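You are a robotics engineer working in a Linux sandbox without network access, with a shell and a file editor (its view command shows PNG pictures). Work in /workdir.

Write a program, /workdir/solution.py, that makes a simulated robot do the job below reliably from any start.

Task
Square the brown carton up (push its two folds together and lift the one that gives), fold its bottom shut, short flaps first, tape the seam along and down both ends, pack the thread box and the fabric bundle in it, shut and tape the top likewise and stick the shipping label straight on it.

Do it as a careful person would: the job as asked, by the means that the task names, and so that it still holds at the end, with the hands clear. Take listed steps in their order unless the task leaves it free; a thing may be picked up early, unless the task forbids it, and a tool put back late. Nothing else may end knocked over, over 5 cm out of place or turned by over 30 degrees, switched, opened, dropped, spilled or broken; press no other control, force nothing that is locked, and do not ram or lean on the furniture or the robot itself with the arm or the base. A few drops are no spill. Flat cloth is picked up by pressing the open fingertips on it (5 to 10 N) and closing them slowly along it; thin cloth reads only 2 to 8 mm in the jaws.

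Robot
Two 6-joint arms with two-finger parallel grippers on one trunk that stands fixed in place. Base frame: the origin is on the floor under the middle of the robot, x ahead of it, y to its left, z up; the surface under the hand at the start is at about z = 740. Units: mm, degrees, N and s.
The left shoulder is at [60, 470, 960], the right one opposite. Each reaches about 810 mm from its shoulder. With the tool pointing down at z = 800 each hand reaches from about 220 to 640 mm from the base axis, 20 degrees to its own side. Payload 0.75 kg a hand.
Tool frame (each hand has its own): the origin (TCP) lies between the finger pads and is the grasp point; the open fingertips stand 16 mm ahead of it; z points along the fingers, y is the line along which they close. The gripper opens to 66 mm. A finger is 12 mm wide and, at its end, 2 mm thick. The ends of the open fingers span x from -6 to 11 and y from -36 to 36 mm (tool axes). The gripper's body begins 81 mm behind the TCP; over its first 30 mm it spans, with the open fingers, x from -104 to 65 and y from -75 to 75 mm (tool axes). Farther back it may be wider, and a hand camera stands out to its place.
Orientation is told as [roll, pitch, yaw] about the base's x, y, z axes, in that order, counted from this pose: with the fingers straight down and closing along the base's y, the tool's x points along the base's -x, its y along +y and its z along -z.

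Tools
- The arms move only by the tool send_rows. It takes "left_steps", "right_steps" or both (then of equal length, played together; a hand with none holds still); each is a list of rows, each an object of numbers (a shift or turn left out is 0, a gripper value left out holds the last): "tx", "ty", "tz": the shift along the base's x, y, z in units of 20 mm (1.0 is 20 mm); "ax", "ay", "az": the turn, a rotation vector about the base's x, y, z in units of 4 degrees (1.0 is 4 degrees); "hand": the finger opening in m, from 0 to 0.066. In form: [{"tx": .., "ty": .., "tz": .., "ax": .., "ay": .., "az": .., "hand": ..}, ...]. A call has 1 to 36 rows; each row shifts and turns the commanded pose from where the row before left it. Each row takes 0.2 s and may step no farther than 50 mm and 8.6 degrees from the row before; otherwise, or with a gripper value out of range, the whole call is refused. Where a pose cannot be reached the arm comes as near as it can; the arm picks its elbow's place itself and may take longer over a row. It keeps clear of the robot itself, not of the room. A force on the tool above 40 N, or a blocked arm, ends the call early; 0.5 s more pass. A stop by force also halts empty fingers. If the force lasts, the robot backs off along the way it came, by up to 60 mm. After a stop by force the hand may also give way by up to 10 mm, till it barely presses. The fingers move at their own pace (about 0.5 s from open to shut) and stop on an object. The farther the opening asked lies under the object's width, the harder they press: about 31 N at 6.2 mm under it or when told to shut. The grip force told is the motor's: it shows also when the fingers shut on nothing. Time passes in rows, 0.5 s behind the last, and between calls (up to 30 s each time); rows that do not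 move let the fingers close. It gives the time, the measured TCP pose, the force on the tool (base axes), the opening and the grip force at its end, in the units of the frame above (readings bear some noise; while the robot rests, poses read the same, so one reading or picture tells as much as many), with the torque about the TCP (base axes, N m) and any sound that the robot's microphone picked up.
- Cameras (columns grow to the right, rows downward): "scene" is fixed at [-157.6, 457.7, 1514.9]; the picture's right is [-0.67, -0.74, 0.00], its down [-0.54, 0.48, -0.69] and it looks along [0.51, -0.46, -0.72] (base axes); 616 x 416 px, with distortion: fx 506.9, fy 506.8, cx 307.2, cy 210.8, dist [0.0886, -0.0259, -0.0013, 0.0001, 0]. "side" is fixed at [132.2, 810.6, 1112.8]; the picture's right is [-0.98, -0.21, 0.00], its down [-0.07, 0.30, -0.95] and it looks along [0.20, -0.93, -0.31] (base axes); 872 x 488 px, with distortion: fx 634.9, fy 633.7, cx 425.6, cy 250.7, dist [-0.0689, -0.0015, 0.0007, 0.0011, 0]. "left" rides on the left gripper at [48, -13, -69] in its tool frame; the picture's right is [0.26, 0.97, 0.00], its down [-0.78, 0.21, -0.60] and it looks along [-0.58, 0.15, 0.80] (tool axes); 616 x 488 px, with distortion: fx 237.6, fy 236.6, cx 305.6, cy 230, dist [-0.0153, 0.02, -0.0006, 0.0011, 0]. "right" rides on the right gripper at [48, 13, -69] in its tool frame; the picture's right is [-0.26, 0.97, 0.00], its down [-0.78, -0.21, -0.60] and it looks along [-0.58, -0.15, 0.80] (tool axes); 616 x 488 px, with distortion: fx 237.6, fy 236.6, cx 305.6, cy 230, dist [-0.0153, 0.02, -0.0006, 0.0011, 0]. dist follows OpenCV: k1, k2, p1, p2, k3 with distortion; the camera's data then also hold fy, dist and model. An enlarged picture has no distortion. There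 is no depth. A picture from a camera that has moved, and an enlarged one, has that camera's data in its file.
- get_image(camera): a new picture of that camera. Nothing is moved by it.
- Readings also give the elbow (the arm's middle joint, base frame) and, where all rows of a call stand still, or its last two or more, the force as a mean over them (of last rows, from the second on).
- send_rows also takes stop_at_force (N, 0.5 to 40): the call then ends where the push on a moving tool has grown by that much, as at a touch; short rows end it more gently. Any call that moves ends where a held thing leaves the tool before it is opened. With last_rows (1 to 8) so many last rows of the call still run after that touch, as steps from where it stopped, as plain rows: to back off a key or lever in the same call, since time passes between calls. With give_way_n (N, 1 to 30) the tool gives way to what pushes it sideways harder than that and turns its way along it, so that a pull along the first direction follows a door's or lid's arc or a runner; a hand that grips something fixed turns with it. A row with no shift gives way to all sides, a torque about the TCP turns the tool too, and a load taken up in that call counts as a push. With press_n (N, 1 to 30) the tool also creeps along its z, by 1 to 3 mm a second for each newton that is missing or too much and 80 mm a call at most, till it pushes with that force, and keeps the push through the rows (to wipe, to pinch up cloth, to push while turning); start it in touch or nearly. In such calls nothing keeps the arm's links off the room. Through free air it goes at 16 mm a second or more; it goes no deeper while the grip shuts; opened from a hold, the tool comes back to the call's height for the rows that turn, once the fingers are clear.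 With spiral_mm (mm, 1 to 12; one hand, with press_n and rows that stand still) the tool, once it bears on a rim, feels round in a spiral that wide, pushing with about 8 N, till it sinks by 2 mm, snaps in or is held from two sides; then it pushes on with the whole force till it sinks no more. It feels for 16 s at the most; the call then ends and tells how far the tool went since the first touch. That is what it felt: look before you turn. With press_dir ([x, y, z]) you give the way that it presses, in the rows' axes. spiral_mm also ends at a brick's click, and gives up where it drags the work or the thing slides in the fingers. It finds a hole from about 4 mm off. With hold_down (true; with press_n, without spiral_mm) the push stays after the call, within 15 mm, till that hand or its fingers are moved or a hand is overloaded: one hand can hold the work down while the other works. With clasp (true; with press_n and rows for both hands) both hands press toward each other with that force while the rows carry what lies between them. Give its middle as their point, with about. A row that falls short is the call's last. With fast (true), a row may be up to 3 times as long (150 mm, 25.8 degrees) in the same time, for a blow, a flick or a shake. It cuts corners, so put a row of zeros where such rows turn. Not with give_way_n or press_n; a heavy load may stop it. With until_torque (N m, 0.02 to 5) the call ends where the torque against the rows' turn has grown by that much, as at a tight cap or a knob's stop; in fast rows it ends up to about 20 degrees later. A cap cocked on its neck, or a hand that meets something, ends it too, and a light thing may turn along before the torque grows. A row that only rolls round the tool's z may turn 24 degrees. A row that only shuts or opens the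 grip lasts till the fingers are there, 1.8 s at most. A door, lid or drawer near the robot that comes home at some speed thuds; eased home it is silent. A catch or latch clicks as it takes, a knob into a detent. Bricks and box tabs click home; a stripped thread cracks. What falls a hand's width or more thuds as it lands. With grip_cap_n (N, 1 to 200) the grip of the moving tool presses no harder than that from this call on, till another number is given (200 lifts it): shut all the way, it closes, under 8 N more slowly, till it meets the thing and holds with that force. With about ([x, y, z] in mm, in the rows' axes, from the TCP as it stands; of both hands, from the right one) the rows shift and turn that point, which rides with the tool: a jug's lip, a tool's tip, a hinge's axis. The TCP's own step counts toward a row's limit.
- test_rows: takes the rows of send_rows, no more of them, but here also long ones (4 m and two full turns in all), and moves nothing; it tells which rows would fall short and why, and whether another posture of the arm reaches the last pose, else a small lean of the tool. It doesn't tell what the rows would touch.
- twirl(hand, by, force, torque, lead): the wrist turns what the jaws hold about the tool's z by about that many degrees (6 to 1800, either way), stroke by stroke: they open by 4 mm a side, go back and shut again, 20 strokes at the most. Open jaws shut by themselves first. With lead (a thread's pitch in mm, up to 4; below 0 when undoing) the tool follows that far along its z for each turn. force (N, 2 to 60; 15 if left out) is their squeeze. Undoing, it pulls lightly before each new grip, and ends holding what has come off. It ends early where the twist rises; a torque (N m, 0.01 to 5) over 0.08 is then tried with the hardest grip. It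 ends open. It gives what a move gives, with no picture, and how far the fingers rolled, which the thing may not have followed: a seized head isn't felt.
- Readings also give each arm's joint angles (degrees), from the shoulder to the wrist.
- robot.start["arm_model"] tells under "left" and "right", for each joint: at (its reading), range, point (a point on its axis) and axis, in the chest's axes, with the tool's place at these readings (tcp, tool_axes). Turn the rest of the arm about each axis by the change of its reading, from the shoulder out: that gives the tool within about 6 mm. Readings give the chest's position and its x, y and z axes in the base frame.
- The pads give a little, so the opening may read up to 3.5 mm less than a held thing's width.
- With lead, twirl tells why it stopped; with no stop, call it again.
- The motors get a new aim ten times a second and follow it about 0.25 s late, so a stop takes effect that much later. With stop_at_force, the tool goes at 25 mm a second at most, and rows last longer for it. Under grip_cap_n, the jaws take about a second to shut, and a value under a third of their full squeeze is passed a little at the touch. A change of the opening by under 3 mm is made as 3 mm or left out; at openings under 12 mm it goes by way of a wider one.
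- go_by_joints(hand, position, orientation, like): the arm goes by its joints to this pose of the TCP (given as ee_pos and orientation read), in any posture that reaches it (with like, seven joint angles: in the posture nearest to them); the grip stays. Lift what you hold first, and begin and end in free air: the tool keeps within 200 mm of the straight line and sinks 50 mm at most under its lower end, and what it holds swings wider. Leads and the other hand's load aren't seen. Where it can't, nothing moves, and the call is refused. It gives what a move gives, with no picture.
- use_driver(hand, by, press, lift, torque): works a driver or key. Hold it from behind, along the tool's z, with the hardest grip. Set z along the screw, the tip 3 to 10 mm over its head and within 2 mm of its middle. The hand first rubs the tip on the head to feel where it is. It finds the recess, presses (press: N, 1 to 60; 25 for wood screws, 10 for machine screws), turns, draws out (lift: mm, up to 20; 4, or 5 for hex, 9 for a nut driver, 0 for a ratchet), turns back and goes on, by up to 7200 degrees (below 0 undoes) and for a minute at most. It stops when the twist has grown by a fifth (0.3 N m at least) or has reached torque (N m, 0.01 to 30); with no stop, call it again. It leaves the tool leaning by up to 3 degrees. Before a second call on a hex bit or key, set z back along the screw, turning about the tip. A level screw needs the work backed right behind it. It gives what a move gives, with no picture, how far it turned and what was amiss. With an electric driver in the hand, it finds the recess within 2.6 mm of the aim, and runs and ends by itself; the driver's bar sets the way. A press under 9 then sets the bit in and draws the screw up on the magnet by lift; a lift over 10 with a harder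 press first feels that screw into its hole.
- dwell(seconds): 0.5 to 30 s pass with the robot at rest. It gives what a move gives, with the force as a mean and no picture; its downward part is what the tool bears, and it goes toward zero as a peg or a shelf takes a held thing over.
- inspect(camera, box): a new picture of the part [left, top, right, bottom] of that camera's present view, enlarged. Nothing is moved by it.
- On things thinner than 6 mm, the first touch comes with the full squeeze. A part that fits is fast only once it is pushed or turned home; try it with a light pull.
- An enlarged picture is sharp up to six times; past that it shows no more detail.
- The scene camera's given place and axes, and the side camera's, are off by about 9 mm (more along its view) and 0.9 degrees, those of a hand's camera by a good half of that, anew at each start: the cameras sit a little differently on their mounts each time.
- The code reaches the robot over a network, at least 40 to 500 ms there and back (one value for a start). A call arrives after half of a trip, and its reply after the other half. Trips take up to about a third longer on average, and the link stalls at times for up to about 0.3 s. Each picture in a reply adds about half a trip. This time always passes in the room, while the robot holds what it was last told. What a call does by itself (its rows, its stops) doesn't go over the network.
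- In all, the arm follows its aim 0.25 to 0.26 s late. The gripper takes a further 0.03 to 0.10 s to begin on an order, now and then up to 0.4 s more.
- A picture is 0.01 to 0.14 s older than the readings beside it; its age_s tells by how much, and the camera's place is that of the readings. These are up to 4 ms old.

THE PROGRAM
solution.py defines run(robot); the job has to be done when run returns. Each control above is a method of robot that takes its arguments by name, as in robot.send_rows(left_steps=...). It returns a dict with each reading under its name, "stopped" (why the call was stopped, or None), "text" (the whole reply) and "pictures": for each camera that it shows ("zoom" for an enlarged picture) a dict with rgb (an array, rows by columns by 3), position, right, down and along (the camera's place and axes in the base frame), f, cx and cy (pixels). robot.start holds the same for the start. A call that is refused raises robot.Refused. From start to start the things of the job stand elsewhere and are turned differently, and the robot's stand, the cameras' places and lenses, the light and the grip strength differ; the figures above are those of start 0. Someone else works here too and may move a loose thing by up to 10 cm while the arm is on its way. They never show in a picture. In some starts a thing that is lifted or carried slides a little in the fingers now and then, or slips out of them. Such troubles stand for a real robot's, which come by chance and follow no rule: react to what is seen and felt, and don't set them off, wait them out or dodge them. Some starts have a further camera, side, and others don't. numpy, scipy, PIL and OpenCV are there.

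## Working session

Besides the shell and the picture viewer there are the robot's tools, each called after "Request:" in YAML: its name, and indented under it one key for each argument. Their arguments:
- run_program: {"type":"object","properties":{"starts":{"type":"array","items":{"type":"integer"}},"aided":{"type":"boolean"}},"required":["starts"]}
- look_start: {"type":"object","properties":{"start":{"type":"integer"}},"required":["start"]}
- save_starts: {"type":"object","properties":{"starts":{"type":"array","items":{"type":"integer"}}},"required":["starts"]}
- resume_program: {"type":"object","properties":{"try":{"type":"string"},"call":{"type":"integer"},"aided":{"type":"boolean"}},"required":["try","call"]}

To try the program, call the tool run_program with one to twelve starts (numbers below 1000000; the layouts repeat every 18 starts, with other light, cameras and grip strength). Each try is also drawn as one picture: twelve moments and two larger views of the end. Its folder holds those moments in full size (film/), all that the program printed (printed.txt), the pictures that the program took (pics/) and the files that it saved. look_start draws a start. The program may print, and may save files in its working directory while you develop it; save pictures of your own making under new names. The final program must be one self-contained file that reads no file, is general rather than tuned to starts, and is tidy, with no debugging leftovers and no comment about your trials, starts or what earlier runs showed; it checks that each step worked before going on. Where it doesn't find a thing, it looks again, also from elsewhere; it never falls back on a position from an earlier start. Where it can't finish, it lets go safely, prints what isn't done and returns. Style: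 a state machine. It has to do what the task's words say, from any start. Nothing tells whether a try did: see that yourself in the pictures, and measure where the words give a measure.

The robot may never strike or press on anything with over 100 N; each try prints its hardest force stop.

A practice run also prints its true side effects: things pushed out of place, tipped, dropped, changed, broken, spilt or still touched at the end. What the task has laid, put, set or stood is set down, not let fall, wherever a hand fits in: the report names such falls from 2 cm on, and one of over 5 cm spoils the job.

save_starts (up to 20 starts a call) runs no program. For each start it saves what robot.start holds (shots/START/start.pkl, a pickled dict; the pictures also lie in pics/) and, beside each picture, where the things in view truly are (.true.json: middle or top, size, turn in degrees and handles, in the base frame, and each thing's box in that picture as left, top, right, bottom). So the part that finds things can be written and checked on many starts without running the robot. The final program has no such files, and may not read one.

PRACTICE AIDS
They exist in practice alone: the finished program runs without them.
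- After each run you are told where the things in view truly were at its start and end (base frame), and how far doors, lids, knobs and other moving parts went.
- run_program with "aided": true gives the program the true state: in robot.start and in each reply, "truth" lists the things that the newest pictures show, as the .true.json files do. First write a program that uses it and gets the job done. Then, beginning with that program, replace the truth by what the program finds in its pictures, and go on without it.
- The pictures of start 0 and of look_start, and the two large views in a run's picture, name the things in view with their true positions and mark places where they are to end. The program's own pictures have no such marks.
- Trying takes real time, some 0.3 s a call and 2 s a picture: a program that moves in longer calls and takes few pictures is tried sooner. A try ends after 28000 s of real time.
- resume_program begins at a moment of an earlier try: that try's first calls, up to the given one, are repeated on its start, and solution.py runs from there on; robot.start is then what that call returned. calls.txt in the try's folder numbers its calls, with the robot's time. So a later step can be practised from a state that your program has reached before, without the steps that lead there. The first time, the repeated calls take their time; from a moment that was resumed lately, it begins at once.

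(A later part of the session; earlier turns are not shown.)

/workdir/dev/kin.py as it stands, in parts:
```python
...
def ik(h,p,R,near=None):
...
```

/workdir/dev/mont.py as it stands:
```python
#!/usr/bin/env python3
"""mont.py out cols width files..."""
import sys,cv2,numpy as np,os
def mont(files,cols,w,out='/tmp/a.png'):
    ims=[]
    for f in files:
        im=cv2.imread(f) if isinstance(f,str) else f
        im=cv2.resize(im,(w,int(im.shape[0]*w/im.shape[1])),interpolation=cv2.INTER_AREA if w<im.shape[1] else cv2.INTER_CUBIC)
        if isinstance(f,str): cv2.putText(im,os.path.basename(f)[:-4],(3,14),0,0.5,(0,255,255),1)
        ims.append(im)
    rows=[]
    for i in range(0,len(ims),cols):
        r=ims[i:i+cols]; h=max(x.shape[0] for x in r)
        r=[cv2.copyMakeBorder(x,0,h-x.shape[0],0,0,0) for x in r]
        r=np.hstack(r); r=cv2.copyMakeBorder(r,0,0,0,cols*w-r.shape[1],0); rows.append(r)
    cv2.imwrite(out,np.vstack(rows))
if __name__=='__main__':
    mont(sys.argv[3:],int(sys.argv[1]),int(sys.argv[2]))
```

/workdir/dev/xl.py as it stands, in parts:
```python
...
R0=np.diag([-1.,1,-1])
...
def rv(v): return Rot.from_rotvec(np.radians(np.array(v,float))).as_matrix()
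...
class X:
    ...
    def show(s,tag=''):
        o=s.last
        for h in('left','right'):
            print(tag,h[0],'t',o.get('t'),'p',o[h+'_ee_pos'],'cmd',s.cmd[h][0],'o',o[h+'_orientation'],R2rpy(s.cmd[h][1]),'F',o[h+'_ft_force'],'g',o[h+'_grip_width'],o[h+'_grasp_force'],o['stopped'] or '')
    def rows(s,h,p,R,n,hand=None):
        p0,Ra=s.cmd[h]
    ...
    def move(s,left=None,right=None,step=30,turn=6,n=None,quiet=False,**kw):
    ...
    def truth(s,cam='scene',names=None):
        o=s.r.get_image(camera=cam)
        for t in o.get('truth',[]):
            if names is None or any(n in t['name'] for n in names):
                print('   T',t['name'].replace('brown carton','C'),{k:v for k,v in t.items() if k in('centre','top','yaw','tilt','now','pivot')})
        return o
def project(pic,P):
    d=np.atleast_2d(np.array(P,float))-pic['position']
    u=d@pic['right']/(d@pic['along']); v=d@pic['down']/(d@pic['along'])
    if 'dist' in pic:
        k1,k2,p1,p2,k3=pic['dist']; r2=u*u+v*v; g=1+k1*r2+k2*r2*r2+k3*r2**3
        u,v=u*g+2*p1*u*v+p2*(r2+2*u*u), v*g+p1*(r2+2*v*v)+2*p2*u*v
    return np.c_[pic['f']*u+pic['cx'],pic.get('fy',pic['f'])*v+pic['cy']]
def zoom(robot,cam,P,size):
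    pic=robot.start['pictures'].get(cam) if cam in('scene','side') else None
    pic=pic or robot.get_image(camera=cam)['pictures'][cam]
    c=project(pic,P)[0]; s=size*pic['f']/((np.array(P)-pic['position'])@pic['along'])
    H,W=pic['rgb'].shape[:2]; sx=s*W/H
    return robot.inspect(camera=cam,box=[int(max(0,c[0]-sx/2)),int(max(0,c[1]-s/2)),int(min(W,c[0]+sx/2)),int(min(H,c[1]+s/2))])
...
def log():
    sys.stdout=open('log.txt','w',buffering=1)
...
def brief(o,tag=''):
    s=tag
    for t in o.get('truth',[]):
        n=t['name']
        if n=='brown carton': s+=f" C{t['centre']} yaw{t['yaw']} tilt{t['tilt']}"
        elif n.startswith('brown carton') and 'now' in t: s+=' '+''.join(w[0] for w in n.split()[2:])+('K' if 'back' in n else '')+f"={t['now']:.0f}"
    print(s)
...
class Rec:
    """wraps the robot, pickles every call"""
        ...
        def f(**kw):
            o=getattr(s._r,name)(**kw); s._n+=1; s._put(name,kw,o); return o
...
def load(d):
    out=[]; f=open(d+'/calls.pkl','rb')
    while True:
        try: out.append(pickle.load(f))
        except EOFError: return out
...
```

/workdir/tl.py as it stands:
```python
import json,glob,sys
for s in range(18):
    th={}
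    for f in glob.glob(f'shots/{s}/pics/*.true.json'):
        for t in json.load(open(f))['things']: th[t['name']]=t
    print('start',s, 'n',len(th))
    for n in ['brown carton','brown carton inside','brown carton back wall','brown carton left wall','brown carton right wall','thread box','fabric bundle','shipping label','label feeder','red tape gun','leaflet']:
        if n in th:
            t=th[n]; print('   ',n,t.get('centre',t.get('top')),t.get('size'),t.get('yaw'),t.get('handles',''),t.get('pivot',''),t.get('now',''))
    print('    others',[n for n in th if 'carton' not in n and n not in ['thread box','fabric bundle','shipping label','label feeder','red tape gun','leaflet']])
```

View /tmp/a.png

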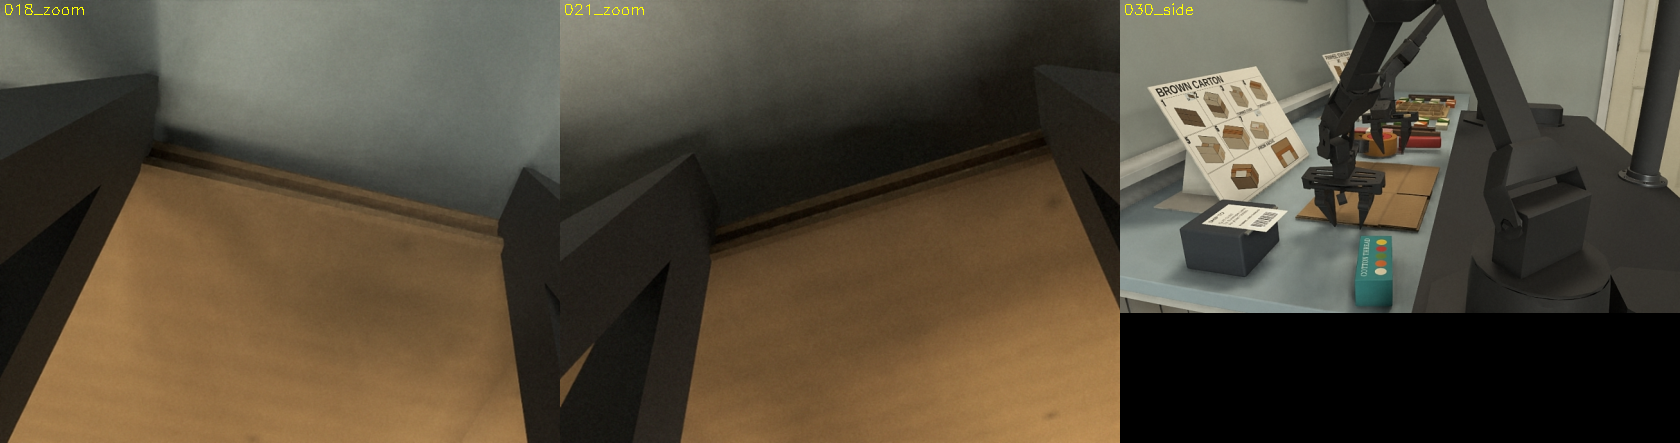

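```bash
cd /workdir; tail -9 runs/008_start0/calls.txt; cat > solution.py <<'E'
import sys; sys.path.insert(0,'/workdir/dev')
from xl import *
import time
def run(robot):
    log(); robot=Rec(robot); t0=time.time()
    x=X(robot)
    # R contact at 12 deg
    p0=x.cmd['right'][0].copy()
    def arc(a): return np.array([0,-150*np.cos(np.radians(a)),150*np.sin(np.radians(a))])
    for a in (20,30,45,60,75,90):
        off=np.array([0,-14,0])*min(1,(a-12)/30)
        x.move(right=(p0+arc(a)-arc(12)+off,),step=8)
        brief(robot.get_image(camera='side'),str(a))
        if a==45:
            RL=rv([-40,0,0])@rv([0,0,-90])@R0
            x.move(left=(None,RL),about=(16*x.cmd['left'][1][:,2]).tolist()); x.sync('left')
    x.rel(right=([0,-120,0],),step=10)
    brief(robot.get_image(camera='side'),'rel')
    robot.dwell(seconds=5)
    brief(robot.get_image(camera='side'),'rel')
    print(time.time()-t0)
E
```

```text
17 16.4 s inspect
18 18.7 s send_rows
19 18.8 s get_image
20 21.0 s send_rows
21 21.1 s get_image
22 23.4 s send_rows
23 23.4 s get_image
24 24.9 s send_rows
25 24.9 s get_image
```

Request:
resume_program:
  try: "008_start0"
  call: 20
  aided: true

```text
start 0: the program ran to its end; ended at 42 s after 17 calls; force stops 2, the hardest at 43 N; side effects: none; picture: runs/009_start0/film.png
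truly, at the start (base frame, mm): brown carton middle [345.0, 10.0, 742.0], turned -90.0 degrees; thread box middle [261.0, 295.0, 762.0], turned -78.0 degrees; brown carton inside top [300.0, 10.0, 818.0], turned -90.0 degrees; fabric bundle middle [465.0, -490.0, 759.0], turned 2.0 degrees; shipping label middle [485.0, 275.0, 815.0], turned -90.0 degrees; label feeder middle [511.0, 275.0, 777.0], turned -90.0 degrees; brown carton back wall middle [345.0, -140.0, 751.0], turned to 178.0 degrees (shut 90.0, open 0.0); brown carton back bottom flap middle [256.0, -140.0, 751.0], turned to 0.0 degrees (shut 90.0, open 0.0); brown carton back top flap middle [434.0, -140.0, 751.0], turned to 0.0 degrees (shut 90.0, open 0.0); brown carton left top flap middle [430.0, 40.0, 748.0], turned to 0.0 degrees (shut 90.0, open 0.0); brown carton front bottom flap middle [256.0, 10.0, 742.0], turned to 0.0 degrees (shut 90.0, open 0.0); brown carton left wall middle [345.0, 40.0, 748.0], turned to 2.0 degrees (shut 90.0, open 0.0); brown carton front top flap middle [434.0, 10.0, 742.0], turned to 0.0 degrees (shut 90.0, open 0.0); brown carton left bottom flap middle [260.0, 40.0, 748.0], turned to 0.0 degrees (shut 90.0, open 0.0); red tape gun middle [374.0, -366.0, 769.0], turned 10.0 degrees; leaflet middle [704.0, -65.0, 873.0], turned -90.0 degrees
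truly, at the end (base frame, mm): brown carton middle [361.0, 29.0, 742.0], turned -89.0 degrees; thread box middle [261.0, 295.0, 762.0], turned -78.0 degrees; brown carton inside top [316.0, 28.0, 818.0], turned -89.0 degrees; fabric bundle middle [465.0, -490.0, 759.0], turned 2.0 degrees; shipping label middle [485.0, 275.0, 815.0], turned -90.0 degrees; brown carton left wall middle [360.0, 68.0, 780.0], turned to 27.8 degrees (shut 90.0, open 0.0); brown carton left top flap middle [445.0, 70.0, 780.0], turned to 0.0 degrees (shut 90.0, open 0.0); brown carton left bottom flap middle [275.0, 66.0, 780.0], turned to 0.0 degrees (shut 90.0, open 0.0); brown carton front top flap middle [449.0, 31.0, 742.0], turned to 0.4 degrees (shut 90.0, open 0.0); brown carton back wall middle [364.0, -104.0, 816.0], turned to 152.2 degrees (shut 90.0, open 0.0); brown carton right wall middle [365.0, -144.0, 777.0], turned to 27.8 degrees (shut 90.0, open 0.0); brown carton front bottom flap middle [272.0, 27.0, 742.0], turned to 1.1 degrees (shut 90.0, open 0.0); brown carton right bottom flap middle [280.0, -145.0, 777.0], turned to -0.0 degrees (shut 90.0, open 0.0); brown carton back bottom flap middle [275.0, -106.0, 816.0], turned to 0.0 degrees (shut 90.0, open 0.0); brown carton right top flap middle [450.0, -141.0, 777.0], turned to 0.1 degrees (shut 90.0, open 0.0); brown carton back top flap middle [453.0, -102.0, 816.0], turned to 0.0 degrees (shut 90.0, open 0.0)
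truly, parts that move: brown carton back wall turns from 90 (shut) to 0 (open) degrees: 178 at the start, 101.4 to 178 on the way, 152.2 at the end; brown carton back bottom flap turns from 90 (shut) to 0 (open) degrees: 0 at the start, 0 to 0 on the way, 0 at the end; brown carton back top flap turns from 90 (shut) to 0 (open) degrees: 0 at the start, 0 to 0 on the way, 0 at the end; brown carton left top flap turns from 90 (shut) to 0 (open) degrees: 0 at the start, 0 to 0 on the way, 0 at the end; brown carton front bottom flap turns from 90 (shut) to 0 (open) degrees: 0 at the start, 0 to 1.1 on the way, 1.1 at the end; brown carton left wall turns from 90 (shut) to 0 (open) degrees: 2 at the start, 2 to 78.6 on the way, 27.8 at the end; brown carton front top flap turns from 90 (shut) to 0 (open) degrees: 0 at the start, 0 to 0.4 on the way, 0.4 at the end; brown carton left bottom flap turns from 90 (shut) to 0 (open) degrees: 0 at the start, 0 to 0 on the way, 0 at the end
```

```bash
cd /workdir/runs; cd $(ls -d 0* | tail -1); pwd; cat log.txt | cut -c1-170;  ../../dev/mont.py 4 430 $(ls pics/*side.png | tail -8)
```

```text
/workdir/runs/009_start0
#1 l [355 134 756] e[1 1 0] F[-1 20 16] g50 r [ 342 -225 810] e[2 6 4] F[ -7 -28 -1] g49 
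20 C[343.0, 24.0, 742.0] yaw-91.0 tilt0 lw=22 rw=22 ltf=0 bwK=158 rtf=0 rbf=-0 lbf=0 ftf=0 btfK=0 bbfK=0 fbf=0
#3 l [355 134 756] e[1 1 0] F[-1 18 14] g50 r [ 343 -212 839] e[ 3 14 10] F[ -6 -21 1] g49 
30 C[343.0, 23.0, 742.0] yaw-90.0 tilt0 lw=34 rw=34 ltf=0 bwK=146 rtf=0 lbf=0 rbf=-0 ftf=0 btfK=0 bbfK=0 fbf=0
#5 l [355 134 756] e[1 1 0] F[-1 19 15] g50 r [ 343 -184 872] e[ 4 23 12] F[ -3 -10 -1] g49 
45 C[343.0, 22.0, 742.0] yaw-90.0 tilt0 lw=51 rw=51 ltf=0 bwK=129 lbf=0 rtf=0 rbf=-0 ftf=0 btfK=0 bbfK=0 fbf=0
#7 l [356 138 758] e[2 5 2] F[-2 2 1] g50 r [ 343 -184 874] e[ 4 23 13] F[-2 -2 0] g50 stopped in row 5 (left hand): the force on the tool passed its limit at 43 N (the r
#8 l [356 138 758] e[0 0 0] F[-1 2 2] g50 r [ 345 -156 899] e[ 5 19 14] F[ -9 -12 -1] g50 
60 C[346.0, 20.0, 747.0] yaw-89.0 tilt2 lw=64 rw=64 ltf=0 bwK=116 lbf=0 rtf=0 rbf=-0 ftf=0 btfK=0 bbfK=0 fbf=0
#10 l [356 138 758] e[0 0 0] F[-1 3 0] g50 r [ 345 -120 913] e[ 5 19 14] F[-10 -14 -1] g50 
75 C[347.0, 19.0, 749.0] yaw-89.0 tilt3 lw=78 rw=78 ltf=0 bwK=102 lbf=0 rtf=0 rbf=-0 ftf=0 btfK=0 bbfK=0 fbf=0
#12 l [367 148 758] e[11 10 0] F[-3 2 2] g50 r [ 361 -108 908] e[21 -8 3] F[8 7 3] g50 stopped in row 5 (right hand): the force on the tool passed its limit at 40 N (the 
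90 C[361.0, 31.0, 746.0] yaw-89.0 tilt2 lw=79 rw=79 ltf=0 bwK=101 lbf=0 rtf=0 rbf=-0 btfK=0 ftf=0 bbfK=0 fbf=0
#14 l [367 148 758] e[11 10 0] F[-2 1 0] g50 r [ 359 -227 907] e[20 -6 2] F[12 9 0] g50 
rel C[361.0, 29.0, 742.0] yaw-89.0 tilt0 lw=28 ltf=0 lbf=0 ftf=0 bwK=152 rw=28 fbf=1 rbf=-0 bbfK=0 rtf=0 btfK=0
rel C[361.0, 29.0, 742.0] yaw-89.0 tilt0 lw=28 ltf=0 lbf=0 ftf=0 bwK=152 rw=28 fbf=1 rbf=-0 bbfK=0 rtf=0 btfK=0
49.36127948760986
```

View /tmp/a.png

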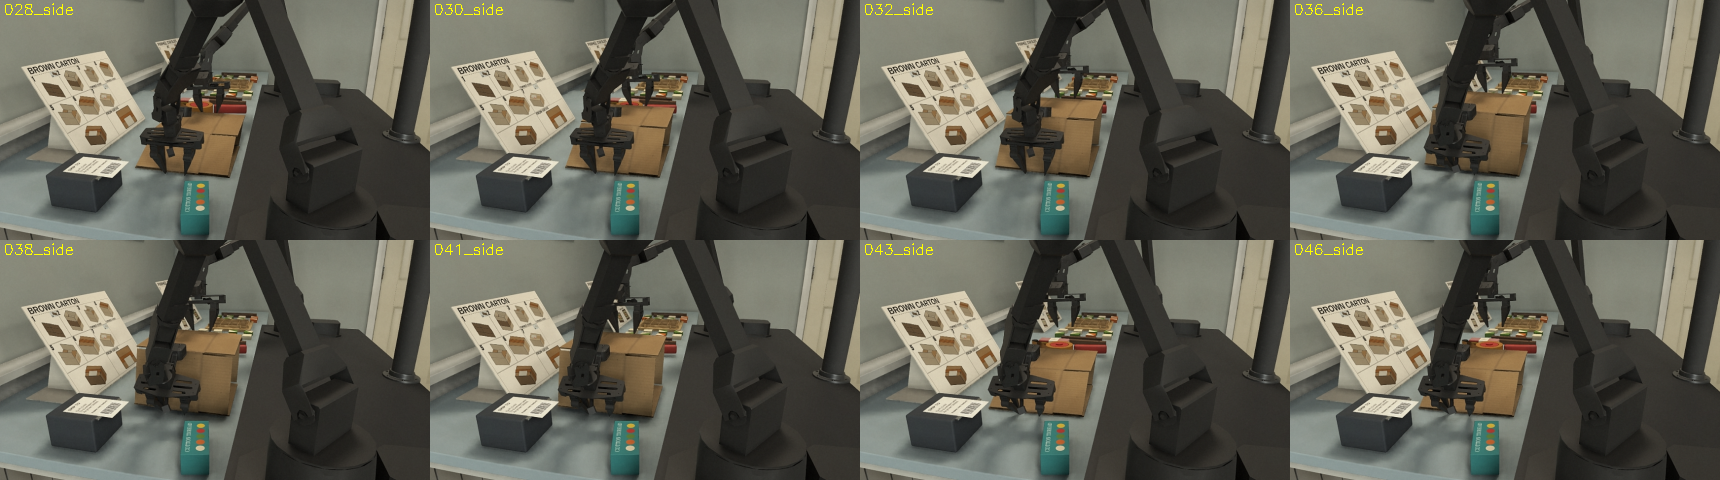

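```bash
cd /workdir; cat >> dev/xl.py <<'E'
def loadpic(f):
    p=json.load(open(f[:-4]+'.json'))
    for k in('position','right','down','along','dist'):
        if k in p: p[k]=np.array(p[k],float)
    p['rgb']=cv2.imread(f)[:,:,::-1].copy(); return p
def rectify(pic,o,ex,ey,xr,yr,res=0.4,grid=20):
    xs=np.arange(xr[0],xr[1],res); ys=np.arange(yr[1],yr[0],-res)
    Xg,Yg=np.meshgrid(xs,ys); P=np.array(o)+Xg[...,None]*np.array(ex)+Yg[...,None]*np.array(ey)
    uv=project(pic,P.reshape(-1,3)).reshape(Xg.shape+(2,)).astype(np.float32)
    im=cv2.remap(pic['rgb'][:,:,::-1].copy(),uv[...,0],uv[...,1],cv2.INTER_CUBIC)
    if grid:
        ov=im.copy()
        for v in range(int(np.ceil(xr[0]/grid)*grid),int(xr[1]),grid):
            c=int((v-xr[0])/res); cv2.line(ov,(c,0),(c,im.shape[0]),(255,255,0),1); cv2.putText(im,str(v),(c+1,10),0,0.35,(0,255,255),1)
        for v in range(int(np.ceil(yr[0]/grid)*grid),int(yr[1]),grid):
            c=int((yr[1]-v)/res); cv2.line(ov,(0,c),(im.shape[1],c),(255,255,0),1); cv2.putText(im,str(v),(1,c-1),0,0.35,(0,255,255),1)
        im=cv2.addWeighted(im,0.75,ov,0.25,0)
    return im
E
cat > /tmp/t.py <<'E'
import sys; sys.path.insert(0,'/workdir/dev')
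from xl import *
G=rv([0,0,10])
a=rectify(loadpic('runs/003_start0/pics/005_right.png'),[374,-366,794],G[:,0],G[:,1],(-180,180),(-80,80),0.3)
b=rectify(loadpic('runs/002_start0/pics/006_zoom.png'),[374,-366,794],G[:,0],G[:,1],(-180,180),(-80,80),0.3)
c=rectify(loadpic('runs/002_start0/pics/003_zoom.png'),np.array([374,-366,740])-20*G[:,1],G[:,0],G[:,2],(-180,180),(-20,80),0.3)
cv2.imwrite('/tmp/a.png',np.vstack([a,b,c]))
E
python3 /tmp/t.py
```

```text
(no output)
```

View /tmp/a.png

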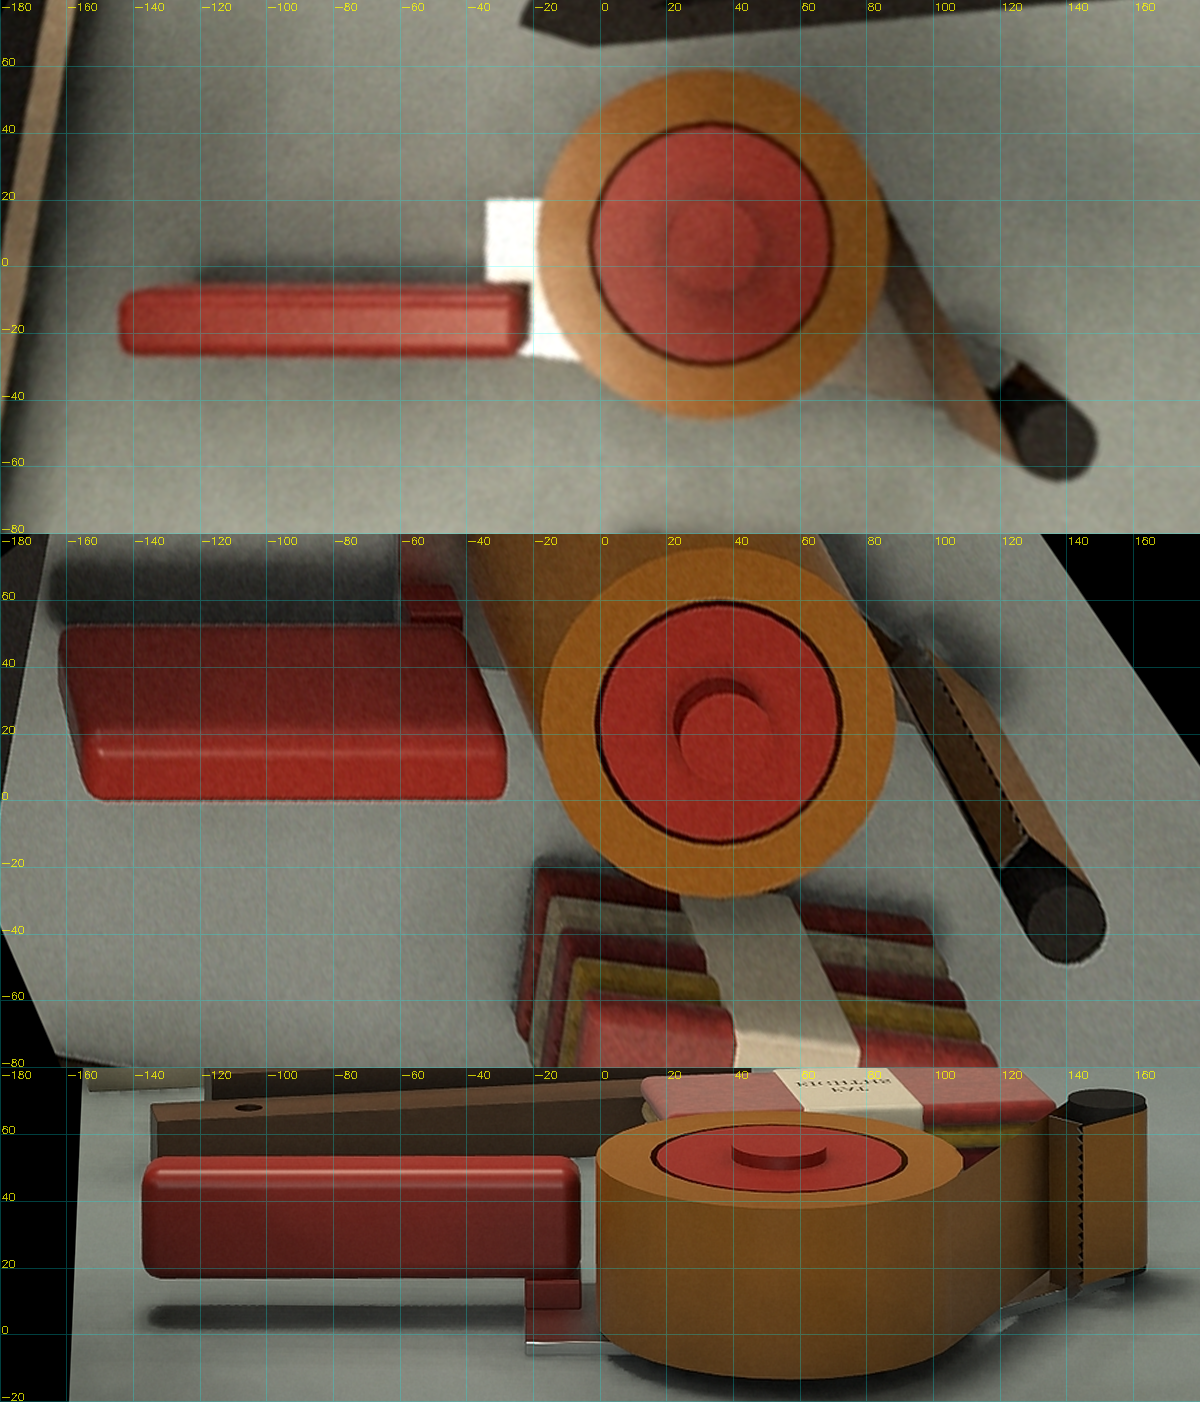

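```bash
cd /workdir
cat > solution.py <<'E'
import sys; sys.path.insert(0,'/workdir/dev')
from xl import *; from kin import *
import time
def gunframe(psi,yaw=0):
    return rv([0,0,yaw])@rv([0,psi,0])@np.array([[0,0,-1],[1,0,0],[0,-1,0.]]).T
ROLLER=np.array([141.5,-50.5,0])
def run(robot):
    log(); robot=Rec(robot); t0=time.time()
    x=X(robot)
    G=rv([0,0,10]); c=np.array([374,-366,769.])
    Tg=rv([0,-25,0])@R0; pg=np.array([-48,-17,-5.])
    x.move(right=(c+G@pg+[0,0,70],G@Tg,50),left=([345,100,800],rv([0,0,-60])@rv([0,-30,0])@R0))
    robot.get_image(camera='right')
    x.move(right=(c+G@pg+[0,0,-4],G@Tg),step=10,left=([345,80,750],))
    x.move(right=(None,None,0),n=4)
    robot.get_image(camera='right')
    x.rel(right=([0,0,200],),step=15)
    robot.get_image(camera='right')
    x.truth('side',['gun'])
    def at(P,psi):
        G=gunframe(psi); return (np.array(P)+G@(pg-ROLLER),G@Tg)
    x.move(right=at([440,-140,850],-20),step=15,turn=5); print(x.last['right_joint angles'])
    robot.get_image(camera='right')
    x.truth('side',['gun'])
    x.move(right=at([440,-140,755],-20),step=8)
    robot.get_image(camera='right'); zoom(robot,'side',[400,-140,800],200)
    x.move(right=at([380,-140,755],-20),step=8)
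    robot.get_image(camera='right'); zoom(robot,'side',[400,-140,800],200)
    x.move(right=at([320,-140,755],-20),step=8)
    robot.get_image(camera='right'); zoom(robot,'side',[400,-140,800],200)
    print(time.time()-t0)
E
cat > /tmp/t.py <<'E'
import sys; sys.path.insert(0,'/workdir'); from solution import *
Tg=rv([0,-25,0])@R0; pg=np.array([-48,-17,-5.])
for P,psi in(([440,-140,850],-20),([320,-140,755],-20),([320,-140,755],40),([320,-140,755],-60)):
    G=gunframe(psi); print(G[:,0],ik('right',np.array(P)+G@(pg-ROLLER),G@Tg))
E
python3 /tmp/t.py
```

```text
[ 0.3  0.  -0.9] [ 25.9   4.9 111.9  81.1  49.6  52.1]
[ 0.3  0.  -0.9] [ 37.9   0.9 140.8 114.1  43.3  16.3]
[-0.6  0.  -0.8] [18.4 44.6 84.3 76.1 76.9 95.8]
[ 0.9  0.  -0.5] [  75.6   20.2  160.  -172.4   77.9  -62.4]
```

Request:
run_program:
  starts: [0]
  aided: true

```text
start 0: the program ran to its end; ended at 25 s after 20 calls; force stops 0; side effects: none; picture: runs/010_start0/film.png
truly, at the start (base frame, mm): brown carton middle [345.0, 10.0, 742.0], turned -90.0 degrees; thread box middle [261.0, 295.0, 762.0], turned -78.0 degrees; brown carton inside top [300.0, 10.0, 818.0], turned -90.0 degrees; fabric bundle middle [465.0, -490.0, 759.0], turned 2.0 degrees; shipping label middle [485.0, 275.0, 815.0], turned -90.0 degrees; label feeder middle [511.0, 275.0, 777.0], turned -90.0 degrees; brown carton back wall middle [345.0, -140.0, 751.0], turned to 178.0 degrees (shut 90.0, open 0.0); brown carton back bottom flap middle [256.0, -140.0, 751.0], turned to 0.0 degrees (shut 90.0, open 0.0); brown carton back top flap middle [434.0, -140.0, 751.0], turned to 0.0 degrees (shut 90.0, open 0.0); brown carton left top flap middle [430.0, 40.0, 748.0], turned to 0.0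 degrees (shut 90.0, open 0.0); brown carton front bottom flap middle [256.0, 10.0, 742.0], turned to 0.0 degrees (shut 90.0, open 0.0); brown carton left wall middle [345.0, 40.0, 748.0], turned to 2.0 degrees (shut 90.0, open 0.0); brown carton front top flap middle [434.0, 10.0, 742.0], turned to 0.0 degrees (shut 90.0, open 0.0); brown carton left bottom flap middle [260.0, 40.0, 748.0], turned to 0.0 degrees (shut 90.0, open 0.0); red tape gun middle [374.0, -366.0, 769.0], turned 10.0 degrees; leaflet middle [704.0, -65.0, 873.0], turned -90.0 degrees
truly, at the end (base frame, mm): brown carton middle [345.0, 10.0, 742.0], turned -90.0 degrees; thread box middle [261.0, 295.0, 762.0], turned -78.0 degrees; brown carton inside top [300.0, 10.0, 818.0], turned -90.0 degrees; fabric bundle middle [465.0, -490.0, 759.0], turned 2.0 degrees; shipping label middle [485.0, 275.0, 815.0], turned -90.0 degrees; brown carton left wall middle [345.0, 40.0, 748.0], turned to 2.0 degrees (shut 90.0, open 0.0); brown carton left bottom flap middle [260.0, 40.0, 748.0], turned to 0.0 degrees (shut 90.0, open 0.0); brown carton left top flap middle [430.0, 40.0, 748.0], turned to 0.0 degrees (shut 90.0, open 0.0); brown carton front bottom flap middle [256.0, 10.0, 742.0], turned to 0.0 degrees (shut 90.0, open 0.0); brown carton front top flap middle [434.0, 10.0, 742.0], turned to 0.0 degrees (shut 90.0, open 0.0); brown carton back wall middle [345.0, -140.0, 751.0], turned to 178.0 degrees (shut 90.0, open 0.0); brown carton back bottom flap middle [256.0, -140.0, 751.0], turned to 0.0 degrees (shut 90.0, open 0.0); label feeder middle [511.0, 275.0, 777.0], turned -90.0 degrees; brown carton back top flap middle [434.0, -140.0, 751.0], turned to 0.0 degrees (shut 90.0, open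 0.0); red tape gun middle [374.0, -366.0, 769.0], turned 10.0 degrees; leaflet middle [704.0, -65.0, 873.0], turned -90.0 degrees
truly, parts that move: brown carton back wall turns from 90 (shut) to 0 (open) degrees: 178 at the start, 178 to 178 on the way, 178 at the end; brown carton back bottom flap turns from 90 (shut) to 0 (open) degrees: 0 at the start, 0 to 0 on the way, 0 at the end; brown carton back top flap turns from 90 (shut) to 0 (open) degrees: 0 at the start, 0 to 0 on the way, 0 at the end; brown carton left top flap turns from 90 (shut) to 0 (open) degrees: 0 at the start, 0 to 0 on the way, 0 at the end; brown carton front bottom flap turns from 90 (shut) to 0 (open) degrees: 0 at the start, 0 to 0 on the way, 0 at the end; brown carton left wall turns from 90 (shut) to 0 (open) degrees: 2 at the start, 2 to 2 on the way, 2 at the end; brown carton front top flap turns from 90 (shut) to 0 (open) degrees: 0 at the start, 0 to 0 on the way, 0 at the end; brown carton left bottom flap turns from 90 (shut) to 0 (open) degrees: 0 at the start, 0 to 0 on the way, 0 at the end
```

```bash
cd /workdir/runs; cd $(ls -d 0* | tail -1); pwd; cat log.txt | cut -c1-170;  ../../dev/mont.py 4 430 $(ls pics/*right.png | sed -n '2,7p') $(ls pics/*zoom.png | tail -2)
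```

```text
/workdir/runs/010_start0
#1 l [345 101 807] e[0 1 7] F[ 2 -1 4] g66 r [ 330 -391 844] e[ 0 0 10] F[1 4 6] g50 
#3 l [343 94 779] e[-2 14 29] F[-5 6 6] g66 r [ 330 -392 813] e[ 1 -1 53] F[1 1 1] g50 
#4 l [343 94 779] e[-2 14 29] F[-3 5 6] g66 r [ 330 -392 812] e[ 0 -1 52] F[1 2 1] g0 
#6 l [344 93 780] e[-1 13 30] F[-2 5 6] g66 r [ 327 -393 1000] e[-3 -2 40] F[ 1 0 -9] g0 
   T red tape gun {'centre': [374.0, -366.0, 769.0], 'yaw': 10.0, 'tilt': 0}
#9 l [344 93 779] e[-1 13 29] F[-1 3 3] g66 r [ 404 -138 1088] e[-2 -3 49] F[-2 -2 3] g0 
[26.0, 0.3, 0.0, 107.1, 72.7, 50.4, 64.2]
   T red tape gun {'centre': [374.0, -366.0, 769.0], 'yaw': 10.0, 'tilt': 0}
#12 l [344 92 779] e[-1 12 29] F[-2 3 4] g66 r [ 405 -136 997] e[-1 -2 52] F[2 1 5] g0 
#15 l [344 92 779] e[-1 12 29] F[-1 2 4] g66 r [ 346 -136 985] e[ 0 -1 41] F[11 5 -2] g0 
#18 l [344 92 779] e[-1 12 29] F[-1 2 4] g66 r [ 286 -136 987] e[ 0 -1 43] F[10 6 -2] g0 
41.31184768676758
```

View /tmp/a.png

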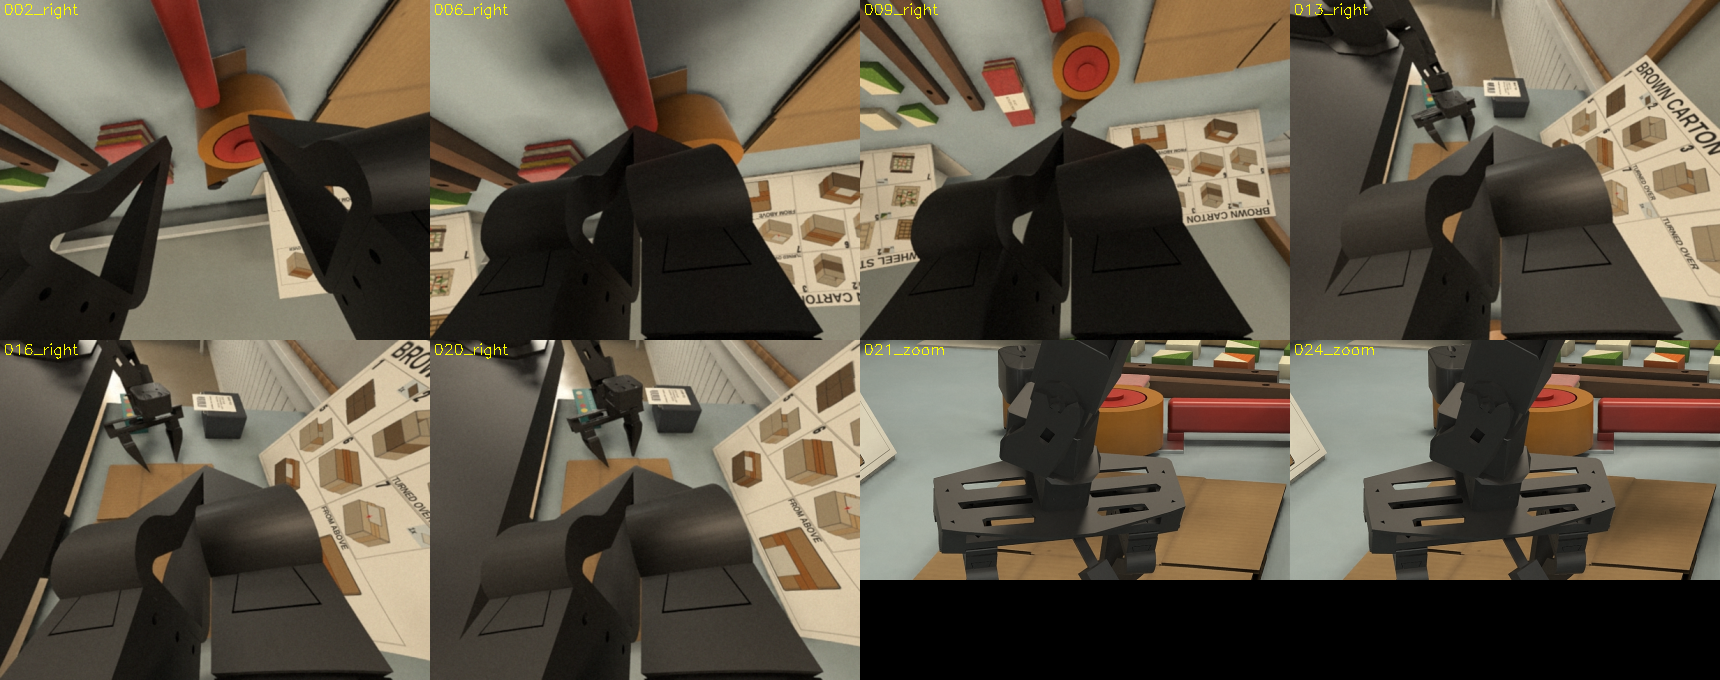

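```bash
cd /workdir; python3 -c "
import sys; sys.path.insert(0,'dev')
from xl import *
L=load('runs/010_start0'); o=L[3][2]; print([k for k in o]); print('\n'.join(l for l in o['text'].split('\n') if 'ft_' not in l and 'chest' not in l and 'gr' not in l[:9]))
"
```

```text
['stopped', 'text', 't', 'left_ee_pos', 'left_orientation', 'left_ft_force', 'left_ft_torque', 'left_grip_width', 'left_grasp_force', 'left_joint angles', 'left_elbow', 'right_ee_pos', 'right_orientation', 'right_ft_force', 'right_ft_torque', 'right_grip_width', 'right_grasp_force', 'right_joint angles', 'right_elbow', 'right hand out of reach, approached as far as the arm can', "left joints allow a turn about the tool's z of", "right joints allow a turn about the tool's z of", 'chest position', 'chest axes', 'truth', 'pictures']
t: 5.0
right_ee_pos: [330.5, -392.4, 812.9]
right_orientation: [1.2, -25.7, 9.5]
right_joint angles: [17.6, -0.1, 0.0, 153.1, -59.1, 2.7, 66.3]
right_elbow: [116.0, -451.9, 1259.9]
right hand out of reach, approached as far as the arm can: row 4 (row 4: the arm can't take that pose from this posture; short by 6.0 mm and 0.0 degrees)
left joints allow a turn about the tool's z of: [130.0, -230.0]
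right joints allow a turn about the tool's z of: [120.0, -270.0]
```

```bash
cd /workdir
python3 - <<'E'
s=open('dev/xl.py').read()
s=s.replace("o['stopped'] or '')\nX.show","o['stopped'] or '',[ (k,v) for k,v in o.items() if 'reach' in k or 'sound' in k or 'heard' in k] or '')\nX.show")
open('dev/xl.py','w').write(s)
s=open('solution.py').read()
s=s.replace("rv([0,-25,0])@R0; pg","rv([0,-5,0])@R0; pg").replace("[345,100,800],rv([0,0,-60])@rv([0,-30,0])@R0","[260,80,800],rv([0,0,-60])@rv([0,-10,0])@R0").replace("[345,80,750]","[260,80,752]").replace("[440,-140,","[440,-100,").replace("[380,-140,","[380,-100,").replace("[320,-140,","[320,-100,").replace("[400,-140,800],200","[400,-100,800],200")
s=s.replace("robot.get_image(camera='right'); zoom","zoom(robot,'scene',[400,-100,780],200); zoom")
open('solution.py','w').write(s)
E
```

```text
(no output)
```

Request:
run_program:
  starts: [0]
  aided: true

```text
start 0: the program ran to its end; ended at 25 s after 20 calls; force stops 0; side effects: mo carton left bottom is still touched; mo gun is still touched; picture: runs/011_start0/film.png
truly, at the start (base frame, mm): brown carton middle [345.0, 10.0, 742.0], turned -90.0 degrees; thread box middle [261.0, 295.0, 762.0], turned -78.0 degrees; brown carton inside top [300.0, 10.0, 818.0], turned -90.0 degrees; fabric bundle middle [465.0, -490.0, 759.0], turned 2.0 degrees; shipping label middle [485.0, 275.0, 815.0], turned -90.0 degrees; label feeder middle [511.0, 275.0, 777.0], turned -90.0 degrees; brown carton back wall middle [345.0, -140.0, 751.0], turned to 178.0 degrees (shut 90.0, open 0.0); brown carton back bottom flap middle [256.0, -140.0, 751.0], turned to 0.0 degrees (shut 90.0, open 0.0); brown carton back top flap middle [434.0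, -140.0, 751.0], turned to 0.0 degrees (shut 90.0, open 0.0); brown carton left top flap middle [430.0, 40.0, 748.0], turned to 0.0 degrees (shut 90.0, open 0.0); brown carton front bottom flap middle [256.0, 10.0, 742.0], turned to 0.0 degrees (shut 90.0, open 0.0); brown carton left wall middle [345.0, 40.0, 748.0], turned to 2.0 degrees (shut 90.0, open 0.0); brown carton front top flap middle [434.0, 10.0, 742.0], turned to 0.0 degrees (shut 90.0, open 0.0); brown carton left bottom flap middle [260.0, 40.0, 748.0], turned to 0.0 degrees (shut 90.0, open 0.0); red tape gun middle [374.0, -366.0, 769.0], turned 10.0 degrees; leaflet middle [704.0, -65.0, 873.0], turned -90.0 degrees
truly, at the end (base frame, mm): brown carton middle [345.0, 9.0, 742.0], turned -90.0 degrees; thread box middle [261.0, 295.0, 762.0], turned -78.0 degrees; fabric bundle middle [465.0, -490.0, 759.0], turned 2.0 degrees; shipping label middle [485.0, 275.0, 815.0], turned -90.0 degrees; brown carton left bottom flap middle [261.0, 39.0, 748.0], turned to 0.4 degrees (shut 90.0, open 0.0); brown carton front bottom flap middle [257.0, 9.0, 742.0], turned to -0.0 degrees (shut 90.0, open 0.0); red tape gun middle [315.0, -60.0, 897.0], turned 68.0 degrees; brown carton left wall middle [345.0, 39.0, 748.0], turned to 2.0 degrees (shut 90.0, open 0.0); brown carton left top flap middle [430.0, 39.0, 748.0], turned to 0.3 degrees (shut 90.0, open 0.0); brown carton front top flap middle [434.0, 9.0, 742.0], turned to -0.0 degrees (shut 90.0, open 0.0); brown carton back bottom flap middle [257.0, -141.0, 751.0], turned to 0.0 degrees (shut 90.0, open 0.0); brown carton back wall middle [345.0, -141.0, 751.0], turned to 178.0 degrees (shut 90.0, open 0.0); brown carton back top flap middle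 [434.0, -141.0, 751.0], turned to 0.0 degrees (shut 90.0, open 0.0); label feeder middle [511.0, 275.0, 777.0], turned -90.0 degrees; leaflet middle [704.0, -65.0, 873.0], turned -90.0 degrees
truly, parts that move: brown carton back wall turns from 90 (shut) to 0 (open) degrees: 178 at the start, 178 to 178 on the way, 178 at the end; brown carton back bottom flap turns from 90 (shut) to 0 (open) degrees: 0 at the start, 0 to 0 on the way, 0 at the end; brown carton back top flap turns from 90 (shut) to 0 (open) degrees: 0 at the start, 0 to 0 on the way, 0 at the end; brown carton left top flap turns from 90 (shut) to 0 (open) degrees: 0 at the start, 0 to 0.3 on the way, 0.3 at the end; brown carton front bottom flap turns from 90 (shut) to 0 (open) degrees: 0 at the start, 0 to 0 on the way, -0 at the end; brown carton left wall turns from 90 (shut) to 0 (open) degrees: 2 at the start, 2 to 2 on the way, 2 at the end; brown carton front top flap turns from 90 (shut) to 0 (open) degrees: 0 at the start, 0 to 0 on the way, -0 at the end; brown carton left bottom flap turns from 90 (shut) to 0 (open) degrees: 0 at the start, 0 to 0.4 on the way, 0.4 at the end
```

```bash
cd /workdir/runs; cd $(ls -d 0* | tail -1); pwd; cat log.txt | cut -c1-170;  ../../dev/mont.py 4 430 $(ls pics/*right.png | sed -n '3,5p') $(ls pics/*side.png | tail -1) $(ls pics/*zoom.png | tail -4)
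```

```text
/workdir/runs/011_start0
#1 l [260 84 808] e[0 4 8] F[0 0 4] g66 r [ 330 -390 844] e[ 1 1 10] F[2 2 5] g50  
#3 l [261 81 764] e[ 1 1 12] F[-2 4 12] g66 r [ 330 -391 770] e[ 0 0 10] F[3 1 6] g50  
#4 l [261 81 764] e[ 1 1 12] F[-1 5 15] g66 r [ 330 -392 769] e[0 0 9] F[ 3 1 10] g22  
#6 l [261 81 764] e[ 1 1 12] F[ 0 4 16] g66 r [ 324 -393 954] e[-6 -2 -6] F[ 0 0 -12] g22  
   T red tape gun {'centre': [362.0, -369.0, 915.0], 'yaw': 10.0, 'tilt': 40}
#9 l [261 81 764] e[ 1 1 12] F[-1 3 16] g66 r [ 404 -96 1040] e[-2 -2 0] F[3 0 0] g22  
[27.5, 14.8, 0.0, 110.3, 102.6, 62.1, 33.9]
   T red tape gun {'centre': [435.0, -60.0, 1004.0], 'yaw': 66.0, 'tilt': 123}
#12 l [261 80 764] e[ 1 0 12] F[-1 4 15] g66 r [405 -96 946] e[-2 -1 1] F[3 2 1] g22  
#15 l [261 80 764] e[ 1 0 12] F[-1 4 14] g66 r [345 -96 933] e[ -2 -1 -12] F[ 10 4 -10] g22  
#18 l [262 80 764] e[ 2 0 12] F[-1 4 14] g66 r [285 -97 933] e[ -2 -2 -11] F[ 9 5 -14] g22  
42.518089294433594
```

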